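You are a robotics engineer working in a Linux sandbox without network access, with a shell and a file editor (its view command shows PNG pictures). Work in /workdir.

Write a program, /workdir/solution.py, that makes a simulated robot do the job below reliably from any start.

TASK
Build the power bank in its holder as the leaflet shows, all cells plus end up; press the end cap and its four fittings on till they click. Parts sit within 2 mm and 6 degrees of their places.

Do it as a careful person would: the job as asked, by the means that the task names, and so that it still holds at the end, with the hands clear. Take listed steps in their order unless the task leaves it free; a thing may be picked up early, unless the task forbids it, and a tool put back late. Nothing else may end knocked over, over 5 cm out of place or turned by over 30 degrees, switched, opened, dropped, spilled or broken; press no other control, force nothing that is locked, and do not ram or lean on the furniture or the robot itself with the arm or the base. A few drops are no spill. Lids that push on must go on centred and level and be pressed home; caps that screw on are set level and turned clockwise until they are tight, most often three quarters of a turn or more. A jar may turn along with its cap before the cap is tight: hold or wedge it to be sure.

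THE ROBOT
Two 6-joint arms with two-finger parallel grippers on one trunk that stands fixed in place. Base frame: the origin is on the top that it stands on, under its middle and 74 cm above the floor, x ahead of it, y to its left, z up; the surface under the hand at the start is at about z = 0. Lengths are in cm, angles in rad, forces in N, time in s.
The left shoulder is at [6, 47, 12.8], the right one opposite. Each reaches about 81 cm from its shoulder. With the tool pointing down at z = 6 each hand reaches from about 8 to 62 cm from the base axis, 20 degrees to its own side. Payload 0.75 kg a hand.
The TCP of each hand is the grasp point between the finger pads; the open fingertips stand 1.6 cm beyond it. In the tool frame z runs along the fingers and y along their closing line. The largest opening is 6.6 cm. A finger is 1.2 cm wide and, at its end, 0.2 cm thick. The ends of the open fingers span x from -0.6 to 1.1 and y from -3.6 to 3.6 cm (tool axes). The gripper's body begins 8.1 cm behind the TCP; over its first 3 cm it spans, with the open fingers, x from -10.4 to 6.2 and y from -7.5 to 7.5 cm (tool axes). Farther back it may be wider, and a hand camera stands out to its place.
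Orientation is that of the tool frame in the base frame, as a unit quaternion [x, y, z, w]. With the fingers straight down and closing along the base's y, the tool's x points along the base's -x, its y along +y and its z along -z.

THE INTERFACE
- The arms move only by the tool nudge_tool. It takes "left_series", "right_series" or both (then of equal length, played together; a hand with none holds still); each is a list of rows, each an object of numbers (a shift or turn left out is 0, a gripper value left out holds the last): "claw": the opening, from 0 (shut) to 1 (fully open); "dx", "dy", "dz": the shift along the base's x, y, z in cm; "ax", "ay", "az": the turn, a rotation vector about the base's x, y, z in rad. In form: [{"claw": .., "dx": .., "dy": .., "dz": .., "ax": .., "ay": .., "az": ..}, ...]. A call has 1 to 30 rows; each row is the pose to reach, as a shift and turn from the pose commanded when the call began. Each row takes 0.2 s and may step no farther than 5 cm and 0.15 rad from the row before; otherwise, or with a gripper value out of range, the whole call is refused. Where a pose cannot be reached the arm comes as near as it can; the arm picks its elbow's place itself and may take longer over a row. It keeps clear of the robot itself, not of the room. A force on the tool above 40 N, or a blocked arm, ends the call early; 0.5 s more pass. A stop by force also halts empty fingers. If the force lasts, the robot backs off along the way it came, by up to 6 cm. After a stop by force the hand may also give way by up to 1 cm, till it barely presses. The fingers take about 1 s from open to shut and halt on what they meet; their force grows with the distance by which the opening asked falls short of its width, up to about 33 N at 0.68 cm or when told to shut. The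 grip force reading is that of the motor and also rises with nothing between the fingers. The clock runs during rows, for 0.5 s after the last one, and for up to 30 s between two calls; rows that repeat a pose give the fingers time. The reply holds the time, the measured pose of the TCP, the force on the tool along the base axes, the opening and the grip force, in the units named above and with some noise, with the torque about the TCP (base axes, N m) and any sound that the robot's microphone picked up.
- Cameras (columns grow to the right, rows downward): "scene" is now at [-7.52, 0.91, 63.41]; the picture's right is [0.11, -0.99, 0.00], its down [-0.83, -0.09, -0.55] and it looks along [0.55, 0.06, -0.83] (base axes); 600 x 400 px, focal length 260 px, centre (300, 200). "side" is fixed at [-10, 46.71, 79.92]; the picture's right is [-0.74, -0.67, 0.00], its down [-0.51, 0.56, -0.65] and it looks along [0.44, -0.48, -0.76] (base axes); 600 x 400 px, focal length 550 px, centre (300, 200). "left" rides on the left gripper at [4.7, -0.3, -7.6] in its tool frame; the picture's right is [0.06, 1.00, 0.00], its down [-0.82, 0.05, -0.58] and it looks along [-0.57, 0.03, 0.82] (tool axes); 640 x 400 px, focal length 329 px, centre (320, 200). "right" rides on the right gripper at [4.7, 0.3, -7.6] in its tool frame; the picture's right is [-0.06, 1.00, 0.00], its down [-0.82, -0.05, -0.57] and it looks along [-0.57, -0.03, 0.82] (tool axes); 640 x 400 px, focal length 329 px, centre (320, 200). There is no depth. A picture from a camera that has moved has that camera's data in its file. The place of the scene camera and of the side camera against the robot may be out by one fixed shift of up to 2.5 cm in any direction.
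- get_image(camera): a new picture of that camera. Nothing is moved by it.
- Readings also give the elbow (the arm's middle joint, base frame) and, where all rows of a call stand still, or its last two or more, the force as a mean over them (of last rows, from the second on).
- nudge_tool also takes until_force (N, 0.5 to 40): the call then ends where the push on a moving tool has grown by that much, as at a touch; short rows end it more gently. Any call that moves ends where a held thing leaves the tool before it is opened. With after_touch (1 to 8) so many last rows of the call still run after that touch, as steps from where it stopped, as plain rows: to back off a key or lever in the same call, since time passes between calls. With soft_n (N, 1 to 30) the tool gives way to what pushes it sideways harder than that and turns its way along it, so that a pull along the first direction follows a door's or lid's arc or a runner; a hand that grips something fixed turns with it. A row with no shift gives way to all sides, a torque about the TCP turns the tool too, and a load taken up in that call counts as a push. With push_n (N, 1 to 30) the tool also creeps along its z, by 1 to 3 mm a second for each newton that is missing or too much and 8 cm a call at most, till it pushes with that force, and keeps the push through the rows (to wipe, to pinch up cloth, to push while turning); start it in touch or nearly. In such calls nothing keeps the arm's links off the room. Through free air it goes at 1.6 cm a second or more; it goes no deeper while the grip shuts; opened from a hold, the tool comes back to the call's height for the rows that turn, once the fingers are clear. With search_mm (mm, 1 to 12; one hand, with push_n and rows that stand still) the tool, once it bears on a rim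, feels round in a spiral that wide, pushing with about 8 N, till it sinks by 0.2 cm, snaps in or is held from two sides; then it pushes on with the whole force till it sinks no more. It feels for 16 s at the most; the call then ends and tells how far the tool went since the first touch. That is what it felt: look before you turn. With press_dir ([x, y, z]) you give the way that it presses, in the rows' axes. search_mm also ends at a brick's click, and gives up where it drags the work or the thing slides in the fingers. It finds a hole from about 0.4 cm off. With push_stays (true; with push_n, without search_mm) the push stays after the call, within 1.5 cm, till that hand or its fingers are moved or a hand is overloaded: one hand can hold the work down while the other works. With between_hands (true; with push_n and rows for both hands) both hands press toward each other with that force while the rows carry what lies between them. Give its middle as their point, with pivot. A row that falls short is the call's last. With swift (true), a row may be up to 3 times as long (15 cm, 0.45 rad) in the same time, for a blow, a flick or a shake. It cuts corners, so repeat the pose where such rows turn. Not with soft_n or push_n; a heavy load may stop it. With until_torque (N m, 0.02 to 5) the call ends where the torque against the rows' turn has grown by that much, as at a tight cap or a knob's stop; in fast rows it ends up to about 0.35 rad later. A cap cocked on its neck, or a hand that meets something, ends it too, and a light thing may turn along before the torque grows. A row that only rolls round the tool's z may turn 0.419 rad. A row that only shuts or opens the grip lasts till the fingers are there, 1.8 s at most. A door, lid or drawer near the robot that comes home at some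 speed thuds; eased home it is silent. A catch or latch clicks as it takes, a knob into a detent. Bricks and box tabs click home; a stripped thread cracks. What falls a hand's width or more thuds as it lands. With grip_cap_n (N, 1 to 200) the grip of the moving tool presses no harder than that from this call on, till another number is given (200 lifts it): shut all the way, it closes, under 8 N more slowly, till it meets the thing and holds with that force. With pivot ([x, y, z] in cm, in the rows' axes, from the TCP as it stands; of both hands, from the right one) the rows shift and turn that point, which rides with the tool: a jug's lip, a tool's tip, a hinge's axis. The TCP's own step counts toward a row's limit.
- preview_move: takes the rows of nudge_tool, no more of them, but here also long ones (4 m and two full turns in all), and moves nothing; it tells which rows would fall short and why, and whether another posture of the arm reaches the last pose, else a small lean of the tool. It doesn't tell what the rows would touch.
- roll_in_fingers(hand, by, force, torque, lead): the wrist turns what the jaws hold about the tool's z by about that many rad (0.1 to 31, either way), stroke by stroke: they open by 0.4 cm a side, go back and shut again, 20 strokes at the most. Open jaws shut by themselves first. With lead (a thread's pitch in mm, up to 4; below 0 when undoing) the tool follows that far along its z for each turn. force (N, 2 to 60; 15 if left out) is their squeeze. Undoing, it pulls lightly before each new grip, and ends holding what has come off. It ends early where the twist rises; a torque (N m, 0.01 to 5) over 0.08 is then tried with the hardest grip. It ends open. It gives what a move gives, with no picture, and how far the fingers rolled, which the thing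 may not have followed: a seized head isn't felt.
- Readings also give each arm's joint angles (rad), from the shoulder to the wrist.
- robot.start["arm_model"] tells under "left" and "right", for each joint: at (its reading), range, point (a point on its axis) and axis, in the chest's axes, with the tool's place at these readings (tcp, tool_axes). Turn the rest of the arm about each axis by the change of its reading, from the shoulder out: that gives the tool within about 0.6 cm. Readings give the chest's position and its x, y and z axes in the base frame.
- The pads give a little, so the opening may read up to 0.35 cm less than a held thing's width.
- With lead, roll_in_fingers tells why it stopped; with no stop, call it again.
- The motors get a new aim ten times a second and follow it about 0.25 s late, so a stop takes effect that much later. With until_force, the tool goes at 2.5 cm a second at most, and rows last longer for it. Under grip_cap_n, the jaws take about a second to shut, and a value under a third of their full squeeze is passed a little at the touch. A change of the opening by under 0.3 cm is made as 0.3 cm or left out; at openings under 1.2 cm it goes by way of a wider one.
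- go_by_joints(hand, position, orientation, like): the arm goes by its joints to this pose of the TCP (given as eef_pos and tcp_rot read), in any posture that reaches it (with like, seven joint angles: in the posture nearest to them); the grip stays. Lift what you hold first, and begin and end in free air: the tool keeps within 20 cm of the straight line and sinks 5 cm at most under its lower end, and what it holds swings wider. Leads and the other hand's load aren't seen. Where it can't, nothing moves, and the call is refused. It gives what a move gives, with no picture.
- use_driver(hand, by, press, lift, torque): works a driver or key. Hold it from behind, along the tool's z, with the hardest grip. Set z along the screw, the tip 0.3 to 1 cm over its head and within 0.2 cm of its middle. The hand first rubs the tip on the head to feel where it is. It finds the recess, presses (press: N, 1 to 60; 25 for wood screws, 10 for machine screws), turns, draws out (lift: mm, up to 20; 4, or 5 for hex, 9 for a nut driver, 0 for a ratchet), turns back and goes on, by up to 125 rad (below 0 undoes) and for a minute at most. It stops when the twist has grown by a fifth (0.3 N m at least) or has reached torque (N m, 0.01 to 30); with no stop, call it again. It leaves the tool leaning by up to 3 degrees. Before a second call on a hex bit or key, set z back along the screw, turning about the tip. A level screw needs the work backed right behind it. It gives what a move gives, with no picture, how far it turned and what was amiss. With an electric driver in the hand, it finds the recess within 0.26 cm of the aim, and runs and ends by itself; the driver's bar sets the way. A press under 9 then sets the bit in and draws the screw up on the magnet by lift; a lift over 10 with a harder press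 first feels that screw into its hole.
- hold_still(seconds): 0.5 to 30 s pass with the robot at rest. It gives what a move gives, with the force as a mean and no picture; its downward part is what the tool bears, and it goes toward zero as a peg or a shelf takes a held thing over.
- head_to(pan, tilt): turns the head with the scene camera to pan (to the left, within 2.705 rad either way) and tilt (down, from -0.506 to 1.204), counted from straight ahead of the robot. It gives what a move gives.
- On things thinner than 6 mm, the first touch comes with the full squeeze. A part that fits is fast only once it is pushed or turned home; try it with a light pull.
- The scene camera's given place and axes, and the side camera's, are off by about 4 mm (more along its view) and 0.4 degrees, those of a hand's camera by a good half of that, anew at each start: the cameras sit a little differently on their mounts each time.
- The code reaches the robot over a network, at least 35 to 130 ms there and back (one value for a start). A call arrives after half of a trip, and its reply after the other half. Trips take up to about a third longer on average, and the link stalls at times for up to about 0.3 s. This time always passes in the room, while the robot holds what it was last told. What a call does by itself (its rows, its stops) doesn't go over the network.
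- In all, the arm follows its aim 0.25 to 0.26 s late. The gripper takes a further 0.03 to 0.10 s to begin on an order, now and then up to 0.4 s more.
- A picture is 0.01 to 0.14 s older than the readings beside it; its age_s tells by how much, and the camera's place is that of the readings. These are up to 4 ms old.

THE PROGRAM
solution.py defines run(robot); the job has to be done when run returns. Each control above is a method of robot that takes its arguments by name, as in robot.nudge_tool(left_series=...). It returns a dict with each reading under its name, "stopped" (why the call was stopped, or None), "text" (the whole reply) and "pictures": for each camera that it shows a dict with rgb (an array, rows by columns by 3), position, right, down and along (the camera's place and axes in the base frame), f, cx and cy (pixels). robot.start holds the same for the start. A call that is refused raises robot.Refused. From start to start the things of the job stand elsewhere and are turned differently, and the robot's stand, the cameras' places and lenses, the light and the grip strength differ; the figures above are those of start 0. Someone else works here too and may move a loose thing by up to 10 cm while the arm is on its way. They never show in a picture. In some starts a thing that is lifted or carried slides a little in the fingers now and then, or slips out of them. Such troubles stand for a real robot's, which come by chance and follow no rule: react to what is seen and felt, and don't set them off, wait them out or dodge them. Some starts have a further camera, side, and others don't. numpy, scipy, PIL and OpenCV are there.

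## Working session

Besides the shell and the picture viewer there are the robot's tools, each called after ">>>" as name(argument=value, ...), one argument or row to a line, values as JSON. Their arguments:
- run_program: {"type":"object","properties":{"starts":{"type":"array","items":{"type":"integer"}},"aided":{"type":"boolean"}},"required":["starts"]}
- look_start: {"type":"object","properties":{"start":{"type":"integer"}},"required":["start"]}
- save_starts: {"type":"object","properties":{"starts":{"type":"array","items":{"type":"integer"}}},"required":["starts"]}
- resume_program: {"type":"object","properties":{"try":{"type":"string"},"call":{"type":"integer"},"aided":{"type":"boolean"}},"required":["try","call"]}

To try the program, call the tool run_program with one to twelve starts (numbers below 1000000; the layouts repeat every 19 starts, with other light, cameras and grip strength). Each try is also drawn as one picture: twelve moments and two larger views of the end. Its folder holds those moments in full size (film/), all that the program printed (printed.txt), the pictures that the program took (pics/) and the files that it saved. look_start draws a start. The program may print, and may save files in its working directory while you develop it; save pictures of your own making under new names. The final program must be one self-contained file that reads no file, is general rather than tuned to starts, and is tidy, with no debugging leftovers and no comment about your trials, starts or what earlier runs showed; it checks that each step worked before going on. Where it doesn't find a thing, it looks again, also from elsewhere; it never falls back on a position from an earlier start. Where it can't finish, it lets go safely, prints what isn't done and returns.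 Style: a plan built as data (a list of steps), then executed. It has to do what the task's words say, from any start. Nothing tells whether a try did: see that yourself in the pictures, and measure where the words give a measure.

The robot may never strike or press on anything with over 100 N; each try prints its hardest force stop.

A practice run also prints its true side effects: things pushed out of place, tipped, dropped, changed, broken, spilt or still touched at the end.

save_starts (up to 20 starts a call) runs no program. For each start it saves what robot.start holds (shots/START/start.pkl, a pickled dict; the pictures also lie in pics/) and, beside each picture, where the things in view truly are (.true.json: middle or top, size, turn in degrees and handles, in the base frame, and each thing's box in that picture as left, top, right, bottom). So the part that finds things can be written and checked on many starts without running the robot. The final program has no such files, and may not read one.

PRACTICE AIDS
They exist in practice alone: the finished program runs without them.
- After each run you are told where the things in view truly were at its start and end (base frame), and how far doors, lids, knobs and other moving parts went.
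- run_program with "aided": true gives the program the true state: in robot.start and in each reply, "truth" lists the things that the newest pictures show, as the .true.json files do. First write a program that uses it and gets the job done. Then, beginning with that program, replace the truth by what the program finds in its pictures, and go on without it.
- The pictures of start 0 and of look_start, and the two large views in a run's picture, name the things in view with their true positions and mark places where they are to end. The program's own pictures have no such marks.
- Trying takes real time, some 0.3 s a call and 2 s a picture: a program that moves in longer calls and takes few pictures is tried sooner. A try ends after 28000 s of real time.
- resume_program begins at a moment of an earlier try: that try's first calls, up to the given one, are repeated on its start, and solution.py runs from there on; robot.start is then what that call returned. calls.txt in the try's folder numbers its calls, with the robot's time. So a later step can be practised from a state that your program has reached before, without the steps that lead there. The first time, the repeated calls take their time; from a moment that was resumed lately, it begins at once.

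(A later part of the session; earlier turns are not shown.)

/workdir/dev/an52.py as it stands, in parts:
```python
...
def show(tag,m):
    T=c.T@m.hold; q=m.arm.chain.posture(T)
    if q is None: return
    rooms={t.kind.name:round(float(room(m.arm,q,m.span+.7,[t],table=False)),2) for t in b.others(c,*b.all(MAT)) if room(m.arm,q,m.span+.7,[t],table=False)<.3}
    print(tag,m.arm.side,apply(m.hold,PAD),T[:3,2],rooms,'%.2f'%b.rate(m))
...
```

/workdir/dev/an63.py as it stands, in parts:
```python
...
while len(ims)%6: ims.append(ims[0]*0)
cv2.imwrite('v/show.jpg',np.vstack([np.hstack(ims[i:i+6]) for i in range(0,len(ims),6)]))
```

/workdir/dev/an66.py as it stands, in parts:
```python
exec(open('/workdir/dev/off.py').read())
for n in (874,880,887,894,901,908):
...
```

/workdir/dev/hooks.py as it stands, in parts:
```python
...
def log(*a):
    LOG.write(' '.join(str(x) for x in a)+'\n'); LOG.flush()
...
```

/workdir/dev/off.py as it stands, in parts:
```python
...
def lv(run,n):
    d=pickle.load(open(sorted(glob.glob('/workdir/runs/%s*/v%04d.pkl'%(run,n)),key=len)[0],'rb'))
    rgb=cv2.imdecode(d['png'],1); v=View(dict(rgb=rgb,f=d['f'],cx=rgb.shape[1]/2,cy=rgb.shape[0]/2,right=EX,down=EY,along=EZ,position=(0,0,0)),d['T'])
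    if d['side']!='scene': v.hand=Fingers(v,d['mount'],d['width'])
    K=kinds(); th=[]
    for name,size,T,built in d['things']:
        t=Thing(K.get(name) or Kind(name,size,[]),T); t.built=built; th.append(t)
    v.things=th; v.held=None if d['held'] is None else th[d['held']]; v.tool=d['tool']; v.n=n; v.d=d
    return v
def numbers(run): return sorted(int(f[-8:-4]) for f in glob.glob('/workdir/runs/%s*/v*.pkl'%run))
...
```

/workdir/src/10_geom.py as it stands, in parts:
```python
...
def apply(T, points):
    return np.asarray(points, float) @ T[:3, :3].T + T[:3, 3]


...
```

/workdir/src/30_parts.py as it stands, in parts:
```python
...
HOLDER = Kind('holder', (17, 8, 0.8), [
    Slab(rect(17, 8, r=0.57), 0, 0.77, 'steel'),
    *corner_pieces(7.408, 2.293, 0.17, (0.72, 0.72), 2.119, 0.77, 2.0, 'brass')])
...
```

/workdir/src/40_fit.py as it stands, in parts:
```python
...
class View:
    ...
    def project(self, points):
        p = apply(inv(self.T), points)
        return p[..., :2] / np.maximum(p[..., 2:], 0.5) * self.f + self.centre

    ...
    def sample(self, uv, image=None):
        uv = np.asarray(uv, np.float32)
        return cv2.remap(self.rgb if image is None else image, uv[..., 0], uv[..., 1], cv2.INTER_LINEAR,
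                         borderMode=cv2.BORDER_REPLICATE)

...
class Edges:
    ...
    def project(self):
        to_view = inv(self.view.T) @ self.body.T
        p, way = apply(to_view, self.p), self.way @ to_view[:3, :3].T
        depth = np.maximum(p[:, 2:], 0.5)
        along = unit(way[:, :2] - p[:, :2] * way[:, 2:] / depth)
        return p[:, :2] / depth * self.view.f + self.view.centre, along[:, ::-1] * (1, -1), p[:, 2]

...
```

>>> run_program(
  starts=[151,152,153,154,155,156,157,158],
)

```text
start 151: the program ran to its end; ended at 1236 s after 1032 calls; force stops 0; side effects: none; picture: runs/051_start151/film.png
truly, at the start (base frame, cm): purple cell middle [22.5, 20.5, 3.6], turned -54.0 degrees; purple cell middle [12.7, 14.3, 3.3], turned 128.0 degrees; purple cell middle [17.1, -0.3, 3.3], turned 57.0 degrees; purple cell middle [47.6, 32.0, 3.6], turned -130.0 degrees; purple cell middle [32.0, 16.0, 3.9], turned -90.0 degrees; purple cell middle [32.0, 11.8, 3.9], turned -90.0 degrees; orange cell spacer middle [41.3, 29.6, 1.0], turned 81.0 degrees; contact strip middle [45.8, 23.5, 1.1], turned -92.0 degrees; green charge board middle [39.8, 7.5, 1.4], turned -88.0 degrees; charge gauge middle [45.8, 7.5, 1.3], turned -90.0 degrees; blue aluminium sleeve middle [49.0, -9.7, 3.8], turned 90.0 degrees; white end cap middle [37.8, -21.5, 1.5], turned -90.0 degrees; rubber port cover middle [20.9, -10.8, 0.6], turned -94.0 degrees; rubber port cover middle [22.1, 3.2, 0.9], turned -94.0 degrees; power bank base middle [30.3, -1.5, 2.3], turned -90.0 degrees; steel bank holder middle [30.3, -1.5, 1.3], turned -90.0 degrees
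truly, at the end (base frame, cm): purple cell middle [30.4, 3.6, 4.7], turned -77.0 degrees; purple cell middle [30.4, -0.5, 4.7], turned 135.0 degrees; purple cell middle [30.4, -6.7, 4.7], turned 63.0 degrees; purple cell middle [30.4, -4.6, 4.7], turned 172.0 degrees; purple cell middle [30.4, -2.6, 4.7], turned -113.0 degrees; purple cell middle [30.4, 1.5, 4.7], turned -112.0 degrees; orange cell spacer middle [30.4, -1.5, 8.0], turned 90.0 degrees; contact strip middle [30.4, -1.6, 8.3], turned -90.0 degrees; green charge board middle [30.4, -1.6, 8.9], turned -90.0 degrees; charge gauge middle [30.4, -2.4, 8.9], turned -90.0 degrees; blue aluminium sleeve middle [30.3, -1.5, 6.0], turned 90.0 degrees; white end cap middle [30.4, -1.5, 9.9], turned -90.0 degrees; rubber port cover middle [30.4, 2.9, 10.5], turned -90.0 degrees; rubber port cover middle [30.4, 0.5, 10.5], turned -89.0 degrees; red power button middle [30.4, -4.8, 10.5], turned 101.0 degrees; yellow torch lens middle [30.4, -6.5, 10.5], turned -151.0 degrees
the port cover is not where it was; trying again
The power bank is built.

start 152: the program ran to its end; ended at 1430 s after 1235 calls; force stops 0; side effects: none; picture: runs/051_start152/film.png
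truly, at the start (base frame, cm): purple cell middle [17.3, 20.2, 0.9], turned 93.0 degrees; purple cell middle [6.2, 8.7, 3.3], turned -2.0 degrees; purple cell middle [22.1, 12.0, 3.6], turned 53.0 degrees; purple cell middle [53.1, 27.0, 0.9], turned -90.0 degrees; purple cell middle [32.0, 16.0, 3.9], turned -90.0 degrees; purple cell middle [32.0, 11.8, 3.9], turned -90.0 degrees; orange cell spacer middle [33.1, 31.6, 1.0], turned -105.0 degrees; contact strip middle [45.8, 23.5, 1.1], turned -92.0 degrees; green charge board middle [39.8, 7.5, 1.4], turned -88.0 degrees; charge gauge middle [45.8, 7.5, 1.3], turned -90.0 degrees; blue aluminium sleeve middle [42.8, -7.0, 3.8], turned -66.0 degrees; white end cap middle [37.8, -21.5, 1.5], turned -90.0 degrees; rubber port cover middle [20.4, 4.5, 0.9], turned -1.0 degrees; rubber port cover middle [17.5, -0.7, 0.6], turned -4.0 degrees; red power button middle [27.9, -20.4, 0.9], turned -126.0 degrees; yellow torch lens middle [23.5, -3.5, 0.9], turned -32.0 degrees
truly, at the end (base frame, cm): purple cell middle [30.3, 3.7, 4.7], turned -134.0 degrees; purple cell middle [30.3, -0.4, 4.7], turned 7.0 degrees; purple cell middle [30.3, -2.5, 4.7], turned 61.0 degrees; purple cell middle [30.3, 1.6, 4.7], turned -163.0 degrees; purple cell middle [30.3, -4.5, 4.7], turned -112.0 degrees; purple cell middle [30.3, -6.6, 4.7], turned -113.0 degrees; orange cell spacer middle [30.3, -1.5, 8.0], turned -90.0 degrees; contact strip middle [30.3, -1.5, 8.3], turned -90.0 degrees; green charge board middle [30.3, -1.5, 8.9], turned -90.0 degrees; blue aluminium sleeve middle [30.3, -1.4, 6.0], turned -89.0 degrees; white end cap middle [30.3, -1.4, 9.9], turned -89.0 degrees; rubber port cover middle [30.3, 0.6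, 10.5], turned 90.0 degrees; rubber port cover middle [30.2, 3.0, 10.5], turned 91.0 degrees; red power button middle [30.3, -4.7, 10.5], turned -88.0 degrees; yellow torch lens middle [30.4, -6.4, 10.5], turned 62.0 degrees; red phone middle [35.1, -66.0, 6.7], turned -90.0 degrees
The power bank is built.

start 153: the program ran to its end; ended at 1212 s after 997 calls; force stops 0; side effects: none; picture: runs/051_start153/film.png
truly, at the start (base frame, cm): purple cell middle [14.9, 21.8, 3.3], turned 129.0 degrees; purple cell middle [18.1, 19.8, 0.9], turned 99.0 degrees; purple cell middle [26.6, 16.8, 3.9], turned -90.0 degrees; purple cell middle [43.8, 41.5, 0.9], turned -4.0 degrees; purple cell middle [32.0, 21.0, 3.9], turned -90.0 degrees; purple cell middle [32.0, 16.8, 3.9], turned -90.0 degrees; orange cell spacer middle [33.5, 37.1, 1.0], turned -36.0 degrees; contact strip middle [45.8, 28.5, 1.1], turned -92.0 degrees; green charge board middle [39.8, 12.5, 1.4], turned -88.0 degrees; charge gauge middle [45.8, 12.5, 1.3], turned -90.0 degrees; blue aluminium sleeve middle [44.6, -12.7, 3.8], turned -115.0 degrees; white end cap middle [37.8, -16.5, 1.5], turned -90.0 degrees; rubber port cover middle [22.0, -9.3, 0.9], turned -102.0 degrees; rubber port cover middle [26.3, -17.3, 0.9], turned 107.0 degrees; red power button middle [20.8, -17.8, 0.6], turned -90.0 degrees; yellow torch lens middle [21.1, 9.7, 0.6], turned -138.0 degrees
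truly, at the end (base frame, cm): purple cell middle [30.3, 4.5, 4.7], turned 164.0 degrees; purple cell middle [30.2, 6.6, 4.7], turned 114.0 degrees; purple cell middle [30.2, -1.7, 4.7], turned -114.0 degrees; purple cell middle [30.2, 8.6, 4.7], turned 122.0 degrees; purple cell middle [30.2, 2.4, 4.7], turned -114.0 degrees; purple cell middle [30.2, 0.4, 4.7], turned -115.0 degrees; orange cell spacer middle [30.2, 3.5, 8.0], turned -90.0 degrees; contact strip middle [30.2, 3.4, 8.3], turned -90.0 degrees; green charge board middle [30.3, 3.5, 8.9], turned -90.0 degrees; charge gauge middle [30.3, 2.7, 8.9], turned -90.0 degrees; blue aluminium sleeve middle [30.3, 3.5, 6.0], turned -90.0 degrees; white end cap middle [30.2, 3.5, 9.9], turned -90.0 degrees; rubber port cover middle [30.2, 7.9, 10.5], turned -90.0 degrees; rubber port cover middle [30.2, 5.5, 10.5], turned 91.0 degrees; red power button middle [30.3, 0.2, 10.5], turned -83.0 degrees; yellow torch lens middle [30.3, -1.5, 10.5], turned -165.0 degrees
The power bank is built.

start 154: the program ran to its end; ended at 1104 s after 950 calls; force stops 0; side effects: none; picture: runs/051_start154/film.png
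truly, at the start (base frame, cm): purple cell middle [26.6, 20.2, 3.9], turned -90.0 degrees; purple cell middle [18.2, 15.3, 0.9], turned 89.0 degrees; purple cell middle [19.5, 6.9, 3.3], turned 161.0 degrees; purple cell middle [49.2, 21.9, 3.6], turned -107.0 degrees; purple cell middle [32.0, 16.0, 3.9], turned -90.0 degrees; purple cell middle [32.0, 11.8, 3.9], turned -90.0 degrees; orange cell spacer middle [25.2, 25.6, 1.0], turned 8.0 degrees; contact strip middle [45.8, 23.5, 1.1], turned -92.0 degrees; green charge board middle [39.8, 7.5, 1.4], turned -88.0 degrees; charge gauge middle [45.8, 7.5, 1.3], turned -90.0 degrees; blue aluminium sleeve middle [44.0, -9.6, 3.8], turned -89.0 degrees; white end cap middle [37.8, -21.5, 1.5], turned -90.0 degrees; rubber port cover middle [13.9, -23.9, 0.6], turned 63.0 degrees; rubber port cover middle [26.2, -19.2, 0.9], turned -81.0 degrees; red power button middle [27.4, -26.2, 0.9], turned 174.0 degrees; yellow torch lens middle [19.2, -12.9, 0.6], turned 11.0 degrees
truly, at the end (base frame, cm): purple cell middle [30.3, -4.6, 4.7], turned -114.0 degrees; purple cell middle [30.2, 3.6, 4.7], turned -129.0 degrees; purple cell middle [30.3, -6.7, 4.7], turned 168.0 degrees; purple cell middle [30.2, 1.5, 4.7], turned -161.0 degrees; purple cell middle [30.2, -2.5, 4.7], turned -114.0 degrees; orange cell spacer middle [30.3, -1.5, 8.0], turned -89.0 degrees; contact strip middle [30.3, -1.5, 8.3], turned -89.0 degrees; green charge board middle [30.3, -1.5, 8.9], turned -89.0 degrees; charge gauge middle [30.3, -2.3, 8.9], turned -89.0 degrees; blue aluminium sleeve middle [30.3, -1.5, 6.0], turned -89.0 degrees; white end cap middle [30.3, -1.5, 9.9], turned -89.0 degrees; rubber port cover middle [30.3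, 0.5, 10.5], turned 92.0 degrees; rubber port cover middle [30.2, 2.9, 10.5], turned -88.0 degrees; red power button middle [30.3, -4.8, 10.5], turned -148.0 degrees; yellow torch lens middle [30.4, -6.5, 10.5], turned 18.0 degrees; red phone middle [35.1, -66.0, 6.7], turned -90.0 degrees
The power bank is built.

start 155: the program ran to its end; ended at 1156 s after 924 calls; force stops 0; side effects: none; picture: runs/051_start155/film.png
truly, at the start (base frame, cm): purple cell middle [16.6, 20.2, 3.9], turned -90.0 degrees; purple cell middle [9.8, 8.4, 3.3], turned -138.0 degrees; purple cell middle [7.8, -6.3, 3.3], turned -46.0 degrees; purple cell middle [18.2, 30.7, 3.6], turned -168.0 degrees; purple cell middle [22.0, 16.0, 3.9], turned -90.0 degrees; purple cell middle [22.0, 11.8, 3.9], turned -90.0 degrees; orange cell spacer middle [29.8, 23.5, 1.0], turned -88.0 degrees; contact strip middle [35.8, 23.5, 1.1], turned -92.0 degrees; green charge board middle [29.8, 7.5, 1.4], turned -88.0 degrees; charge gauge middle [35.8, 7.5, 1.3], turned -90.0 degrees; blue aluminium sleeve middle [35.3, -10.1, 3.8], turned 78.0 degrees; white end cap middle [27.8, -21.5, 1.5], turned -90.0 degrees; rubber port cover middle [14.1, -1.3, 0.9], turned 127.0 degrees; rubber port cover middle [13.6, -11.6, 0.9], turned 31.0 degrees; red power button middle [2.9, -16.0, 0.6], turned 97.0 degrees; yellow torch lens middle [-0.2, -16.2, 0.6], turned -71.0 degrees
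truly, at the end (base frame, cm): purple cell middle [20.3, -0.6, 4.7], turned -83.0 degrees; purple cell middle [20.4, -6.7, 4.7], turned -131.0 degrees; purple cell middle [20.3, 1.5, 4.7], turned 20.0 degrees; purple cell middle [20.3, 3.5, 4.7], turned -71.0 degrees; purple cell middle [20.3, -4.7, 4.7], turned -114.0 degrees; purple cell middle [20.3, -2.6, 4.7], turned -113.0 degrees; orange cell spacer middle [20.3, -1.6, 8.0], turned -89.0 degrees; contact strip middle [20.3, -1.6, 8.3], turned -89.0 degrees; green charge board middle [20.3, -1.6, 8.9], turned -89.0 degrees; charge gauge middle [20.4, -2.4, 8.9], turned -89.0 degrees; blue aluminium sleeve middle [20.3, -1.5, 6.0], turned 91.0 degrees; white end cap middle [20.3, -1.6, 9.9], turned -89.0 degrees; rubber port cover middle [20.3, 0.4, 10.5], turned 91.0 degrees; rubber port cover middle [20.3, 2.8, 10.5], turned 91.0 degrees; red power button middle [20.3, -4.9, 10.5], turned 42.0 degrees; yellow torch lens middle [20.4, -6.6, 10.5], turned -96.0 degrees
the spacer is not where it was; trying again
The power bank is built.

start 156: the program ran to its end; ended at 1389 s after 1075 calls; force stops 0; side effects: none; picture: runs/051_start156/film.png
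truly, at the start (base frame, cm): purple cell middle [6.0, 10.8, 3.3], turned 93.0 degrees; purple cell middle [8.8, 4.3, 3.3], turned 76.0 degrees; purple cell middle [9.6, 8.2, 3.3], turned 6.0 degrees; purple cell middle [16.8, 26.5, 3.6], turned 51.0 degrees; purple cell middle [22.0, 16.0, 3.9], turned -90.0 degrees; purple cell middle [22.0, 11.8, 3.9], turned -90.0 degrees; orange cell spacer middle [29.0, 33.3, 0.9], turned -4.0 degrees; contact strip middle [35.8, 23.5, 1.1], turned -92.0 degrees; green charge board middle [29.8, 7.5, 1.4], turned -88.0 degrees; charge gauge middle [35.8, 7.5, 1.3], turned -90.0 degrees; blue aluminium sleeve middle [32.9, -16.8, 3.8], turned 88.0 degrees; white end cap middle [27.8, -21.5, 1.5], turned -90.0 degrees; rubber port cover middle [7.4, -14.7, 0.6], turned 136.0 degrees; rubber port cover middle [12.1, -21.8, 0.9], turned 138.0 degrees; red power button middle [12.1, 0.2, 0.9], turned -130.0 degrees; yellow torch lens middle [4.3, -23.3, 0.6], turned 2.0 degrees
truly, at the end (base frame, cm): purple cell middle [20.3, -2.6, 4.7], turned 100.0 degrees; purple cell middle [20.3, -6.7, 4.7], turned 82.0 degrees; purple cell middle [20.3, -4.6, 4.7], turned -18.0 degrees; purple cell middle [20.4, 3.5, 4.7], turned 117.0 degrees; purple cell middle [20.4, -0.5, 4.7], turned -113.0 degrees; purple cell middle [20.4, 1.5, 4.7], turned -117.0 degrees; orange cell spacer middle [20.3, -1.5, 8.0], turned -90.0 degrees; contact strip middle [20.3, -1.5, 8.3], turned -90.0 degrees; green charge board middle [20.3, -1.5, 8.9], turned -90.0 degrees; charge gauge middle [20.3, -2.3, 8.9], turned -90.0 degrees; blue aluminium sleeve middle [20.3, -1.5, 6.0], turned 91.0 degrees; white end cap middle [20.3, -1.5, 9.9], turned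 -89.0 degrees; rubber port cover middle [20.3, 0.5, 10.5], turned 92.0 degrees; rubber port cover middle [20.3, 2.9, 10.5], turned 91.0 degrees; red power button middle [20.4, -4.8, 10.5], turned -32.0 degrees; yellow torch lens middle [20.4, -6.5, 10.5], turned -19.0 degrees
The power bank is built.

start 157: the program ran to its end; ended at 1340 s after 1107 calls; force stops 0; side effects: none; picture: runs/051_start157/film.png
truly, at the start (base frame, cm): purple cell middle [6.3, 10.3, 3.3], turned 25.0 degrees; purple cell middle [7.3, 15.6, 0.9], turned 89.0 degrees; purple cell middle [8.5, -10.2, 0.9], turned -87.0 degrees; purple cell middle [17.4, 27.2, 3.6], turned 91.0 degrees; purple cell middle [22.0, 16.0, 3.9], turned -90.0 degrees; purple cell middle [22.0, 11.8, 3.9], turned -90.0 degrees; orange cell spacer middle [39.5, 25.2, 1.0], turned 90.0 degrees; contact strip middle [35.8, 23.5, 1.1], turned -92.0 degrees; green charge board middle [29.8, 7.5, 1.4], turned -88.0 degrees; charge gauge middle [35.8, 7.5, 1.3], turned -90.0 degrees; blue aluminium sleeve middle [35.3, -21.5, 3.8], turned -92.0 degrees; white end cap middle [27.8, -21.5, 1.5], turned -90.0 degrees; rubber port cover middle [12.1, -18.2, 0.9], turned -178.0 degrees; rubber port cover middle [1.4, -18.1, 0.6], turned -102.0 degrees; yellow torch lens middle [17.1, -25.7, 0.9], turned -104.0 degrees; power bank leaflet middle [52.6, -8.5, 13.3], turned -91.0 degrees
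truly, at the end (base frame, cm): purple cell middle [20.2, -6.7, 4.7], turned 30.0 degrees; purple cell middle [20.2, 3.5, 4.7], turned 40.0 degrees; purple cell middle [20.2, 1.5, 4.7], turned -41.0 degrees; purple cell middle [20.3, -0.6, 4.7], turned 157.0 degrees; purple cell middle [20.2, -4.7, 4.7], turned -115.0 degrees; purple cell middle [20.2, -2.6, 4.7], turned -113.0 degrees; orange cell spacer middle [20.2, -1.6, 8.0], turned 90.0 degrees; contact strip middle [20.3, -1.5, 8.3], turned -90.0 degrees; green charge board middle [20.2, -1.5, 8.9], turned -90.0 degrees; charge gauge middle [20.2, -2.3, 8.9], turned -90.0 degrees; blue aluminium sleeve middle [20.3, -1.6, 6.0], turned -90.0 degrees; white end cap middle [20.3, -1.6, 9.9], turned -90.0 degrees; rubber port cover middle [20.3, 0.4, 10.5], turned 90.0 degrees; rubber port cover middle [20.2, 2.8, 10.5], turned -90.0 degrees; red power button middle [20.3, -4.9, 10.5], turned -47.0 degrees; yellow torch lens middle [20.3, -6.6, 10.5], turned -98.0 degrees
the cell has slipped in the fingers; trying again
The power bank is built.

start 158: the program ran to its end; ended at 1157 s after 1005 calls; force stops 0; side effects: none; picture: runs/051_start158/film.png
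truly, at the start (base frame, cm): purple cell middle [22.4, 23.3, 3.6], turned 58.0 degrees; purple cell middle [26.6, 16.0, 3.9], turned -90.0 degrees; purple cell middle [22.5, -10.8, 3.6], turned 40.0 degrees; purple cell middle [47.9, 32.3, 3.6], turned -29.0 degrees; purple cell middle [32.0, 16.0, 3.9], turned -90.0 degrees; purple cell middle [32.0, 11.8, 3.9], turned -90.0 degrees; orange cell spacer middle [35.2, 32.6, 1.0], turned 60.0 degrees; contact strip middle [45.8, 23.5, 1.1], turned -92.0 degrees; green charge board middle [39.8, 7.5, 1.4], turned -88.0 degrees; charge gauge middle [45.8, 7.5, 1.3], turned -90.0 degrees; blue aluminium sleeve middle [45.3, -21.5, 3.8], turned -92.0 degrees; white end cap middle [37.8, -21.5, 1.5], turned -90.0 degrees; rubber port cover middle [14.6, -13.6, 0.6], turned -34.0 degrees; rubber port cover middle [23.3, -24.0, 0.9], turned 2.0 degrees; red power button middle [22.0, -6.8, 0.9], turned -10.0 degrees; yellow torch lens middle [16.1, -23.2, 0.6], turned -148.0 degrees
truly, at the end (base frame, cm): purple cell middle [30.3, 1.5, 4.7], turned 34.0 degrees; purple cell middle [30.3, 3.6, 4.7], turned -112.0 degrees; purple cell middle [30.3, -6.6, 4.7], turned 47.0 degrees; purple cell middle [30.3, -2.6, 4.7], turned -83.0 degrees; purple cell middle [30.3, -4.6, 4.7], turned -113.0 degrees; purple cell middle [30.3, -0.5, 4.7], turned -112.0 degrees; orange cell spacer middle [30.3, -1.6, 8.0], turned 90.0 degrees; contact strip middle [30.3, -1.6, 8.3], turned -90.0 degrees; green charge board middle [30.3, -1.6, 8.9], turned -90.0 degrees; charge gauge middle [30.3, -2.4, 8.9], turned -90.0 degrees; blue aluminium sleeve middle [30.3, -1.5, 6.0], turned -90.0 degrees; white end cap middle [30.3, -1.5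, 9.9], turned -90.0 degrees; rubber port cover middle [30.3, 0.5, 10.5], turned -89.0 degrees; rubber port cover middle [30.3, 2.9, 10.5], turned 90.0 degrees; red power button middle [30.3, -4.8, 10.5], turned 56.0 degrees; yellow torch lens middle [30.3, -6.5, 10.5], turned -141.0 degrees
The power bank is built.
```

```bash
cd /workdir; for s in 151 152 153 154 155 156 157 158; do f=runs/051_start$s/log.txt; echo "== $s snaps $(grep -c "'snap'" $f) heard: $(grep -o "'heard': '[a-z ,]*'" $f | sort | uniq -c | tr '\n' ' ') sinks $(grep -c SINK $f) setdowns $(grep -c SETDOWN $f) examine $(grep -c EXAMINE $f)"; grep "PRINT\|SETDOWN" $f | cut -c1-130; done; cat dev/sheet.py | head -30; ls dev
```

```text
== 151 snaps 5 heard:       5 'heard': 'snap'  sinks 20 setdowns 1 examine 23
PRINT 898 the port cover is not where it was; trying again
 SETDOWN 977 port cover [14. 12.  0.]
PRINT 1031 The power bank is built.
== 152 snaps 5 heard:       5 'heard': 'snap'  sinks 25 setdowns 4 examine 16
 SETDOWN 350 cell [44. 39.  0.]
 SETDOWN 379 cell [41. 42.  0.]
 SETDOWN 464 cell [17. 15.  0.]
 SETDOWN 1127 port cover [14. 12.  0.]
PRINT 1234 The power bank is built.
== 153 snaps 5 heard:       5 'heard': 'snap'  sinks 19 setdowns 3 examine 19
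 SETDOWN 331 cell [14. 12.  0.]
 SETDOWN 406 cell [41. 42.  0.]
 SETDOWN 939 port cover [14. -3.  0.]
PRINT 996 The power bank is built.
== 154 snaps 5 heard:       5 'heard': 'snap'  sinks 17 setdowns 1 examine 14
 SETDOWN 385 cell [14. 12.  0.]
PRINT 949 The power bank is built.
== 155 snaps 5 heard:       5 'heard': 'snap'  sinks 17 setdowns 1 examine 17
PRINT 425 the spacer is not where it was; trying again
 SETDOWN 859 port cover [ 5. 12.  0.]
PRINT 923 The power bank is built.
== 156 snaps 5 heard:       5 'heard': 'snap'  sinks 19 setdowns 0 examine 30
PRINT 1074 The power bank is built.
== 157 snaps 5 heard:       5 'heard': 'snap'  sinks 19 setdowns 2 examine 19
PRINT 365 the cell has slipped in the fingers; trying again
 SETDOWN 395 cell [  8. -24.   0.]
 SETDOWN 479 cell [ 5. 12.  0.]
PRINT 1106 The power bank is built.
== 158 snaps 5 heard:       5 'heard': 'snap'  sinks 17 setdowns 0 examine 17
PRINT 1004 The power bank is built.
import sys,pickle,cv2,numpy as np
def sheet(ims,cols,out='/workdir/v/a.png'):
    h=max(i.shape[0] for i in ims); w=max(i.shape[1] for i in ims)
    ims=[cv2.copyMakeBorder(i,0,h-i.shape[0],0,w-i.shape[1],0) for i in ims]
    while len(ims)%cols: ims.append(ims[0]*0)
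    cv2.imwrite(out,np.vstack([np.hstack(ims[i:i+cols]) for i in range(0,len(ims),cols)]))
def gam(im,g=0.6): return (255*(im/255.)**g).astype(np.uint8)
def crop(p,cx,cy,w,h,z,g=0.7,rot=True):
    im=p['rgb'][:,:,::-1] if isinstance(p,dict) else p
    if rot: im=cv2.rotate(im,cv2.ROTATE_180)
    M=np.array([[z,0,-(cx-w/2)*z],[0,z,-(cy-h/2)*z]],float)
    return gam(cv2.warpAffine(np.ascontiguousarray(im),M,(int(w*z),int(h*z)),flags=cv2.INTER_CUBIC),g)
an1.py
an10.py
an11.py
an12.py
an13.py
an14.py
an15.py
an16.py
an17.py
an18.py
an19.py
an2.py
an20.py
an21.py
an22.py
an23.py
an26.py
an27.py
an28.py
an29.py
an3.py
an30.py
an31.py
an32.py
an33.py
an34.py
an35.py
an36.py
an37.py
an38.py
an39.py
an4.py
an40.py
an41.py
an42.py
an43.py
an44.py
an45.py
an46.py
an47.py
an48.py
an49.py
an5.py
an50.py
an51.py
an52.py
an53.py
an54.py
an55.py
an56.py
an57.py
an6.py
an60.py
an61.py
an62.py
an63.py
an64.py
an65.py
an66.py
an7.py
an8.py
an9.py
base0.py
build.sh
bundle.py
cal1.py
cal2.py
cal3.py
cal4.py
cal5.py
dims.py
dry.py
dry2.py
dry3.py
e60.py
e61.py
ed.py
fake.py
fing.py
fing2.py
hooks.py
kin0.py
off.py
ov.py
parts_D.py
plot.py
poses0.pkl
raw.py
rect.py
sets.pkl
sheet.py
show.py
slides.py
vis.py
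x_abort.py
x_col2.py
x_collect.py
x_fail.py
x_fallen.py
x_fg.py
x_flip.py
x_last.py
x_lib.py
x_low.py
x_r.py
x_servo.py
x_servo2.py
x_t1.py
```

```bash
cd /workdir; cat > dev/tops.py <<'E'
"""tops.py RUNPREFIX: the cells' tops before the spacer, and the finished cap"""
exec(open('/workdir/dev/off.py').read())
import os
rows=[]
for d in sorted(glob.glob('/workdir/runs/%s*'%sys.argv[1])):
    run=os.path.basename(d); L=open(d+'/log.txt').read().split('\n'); ims=[]
    for name,z in (('s5.pkl',7.7),('s15.pkl',10.1)):
        c=[int(l.split()[-1]) for l in L if l.startswith('SAVED '+name)]
        if not c: ims+=[np.zeros((120,420,3),np.uint8)]*2; continue
        ns=[n for n in numbers(run) if n<=c[0]][-2:]
        for n in ns[:2 if z<8 else 1]:
            v=lv(run,n); H=[t for t in v.things if t.kind is HOLDER][0]
            xs,ys=np.meshgrid(np.linspace(-7,7,420),np.linspace(2,-2,120))
            ims.append((np.clip(v.sample(v.project(apply(H.T,np.dstack([xs,ys,xs*0+z])))),0,1)[:,:,::-1]**.8*255).astype(np.uint8))
    r=np.hstack(ims[:3]); cv2.putText(r,run[-3:],(2,14),0,.5,(0,255,255),2); rows.append(r)
cv2.imwrite('v/show.jpg',np.vstack(rows))
E
python dev/tops.py 051
```

```text
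(no output)
```

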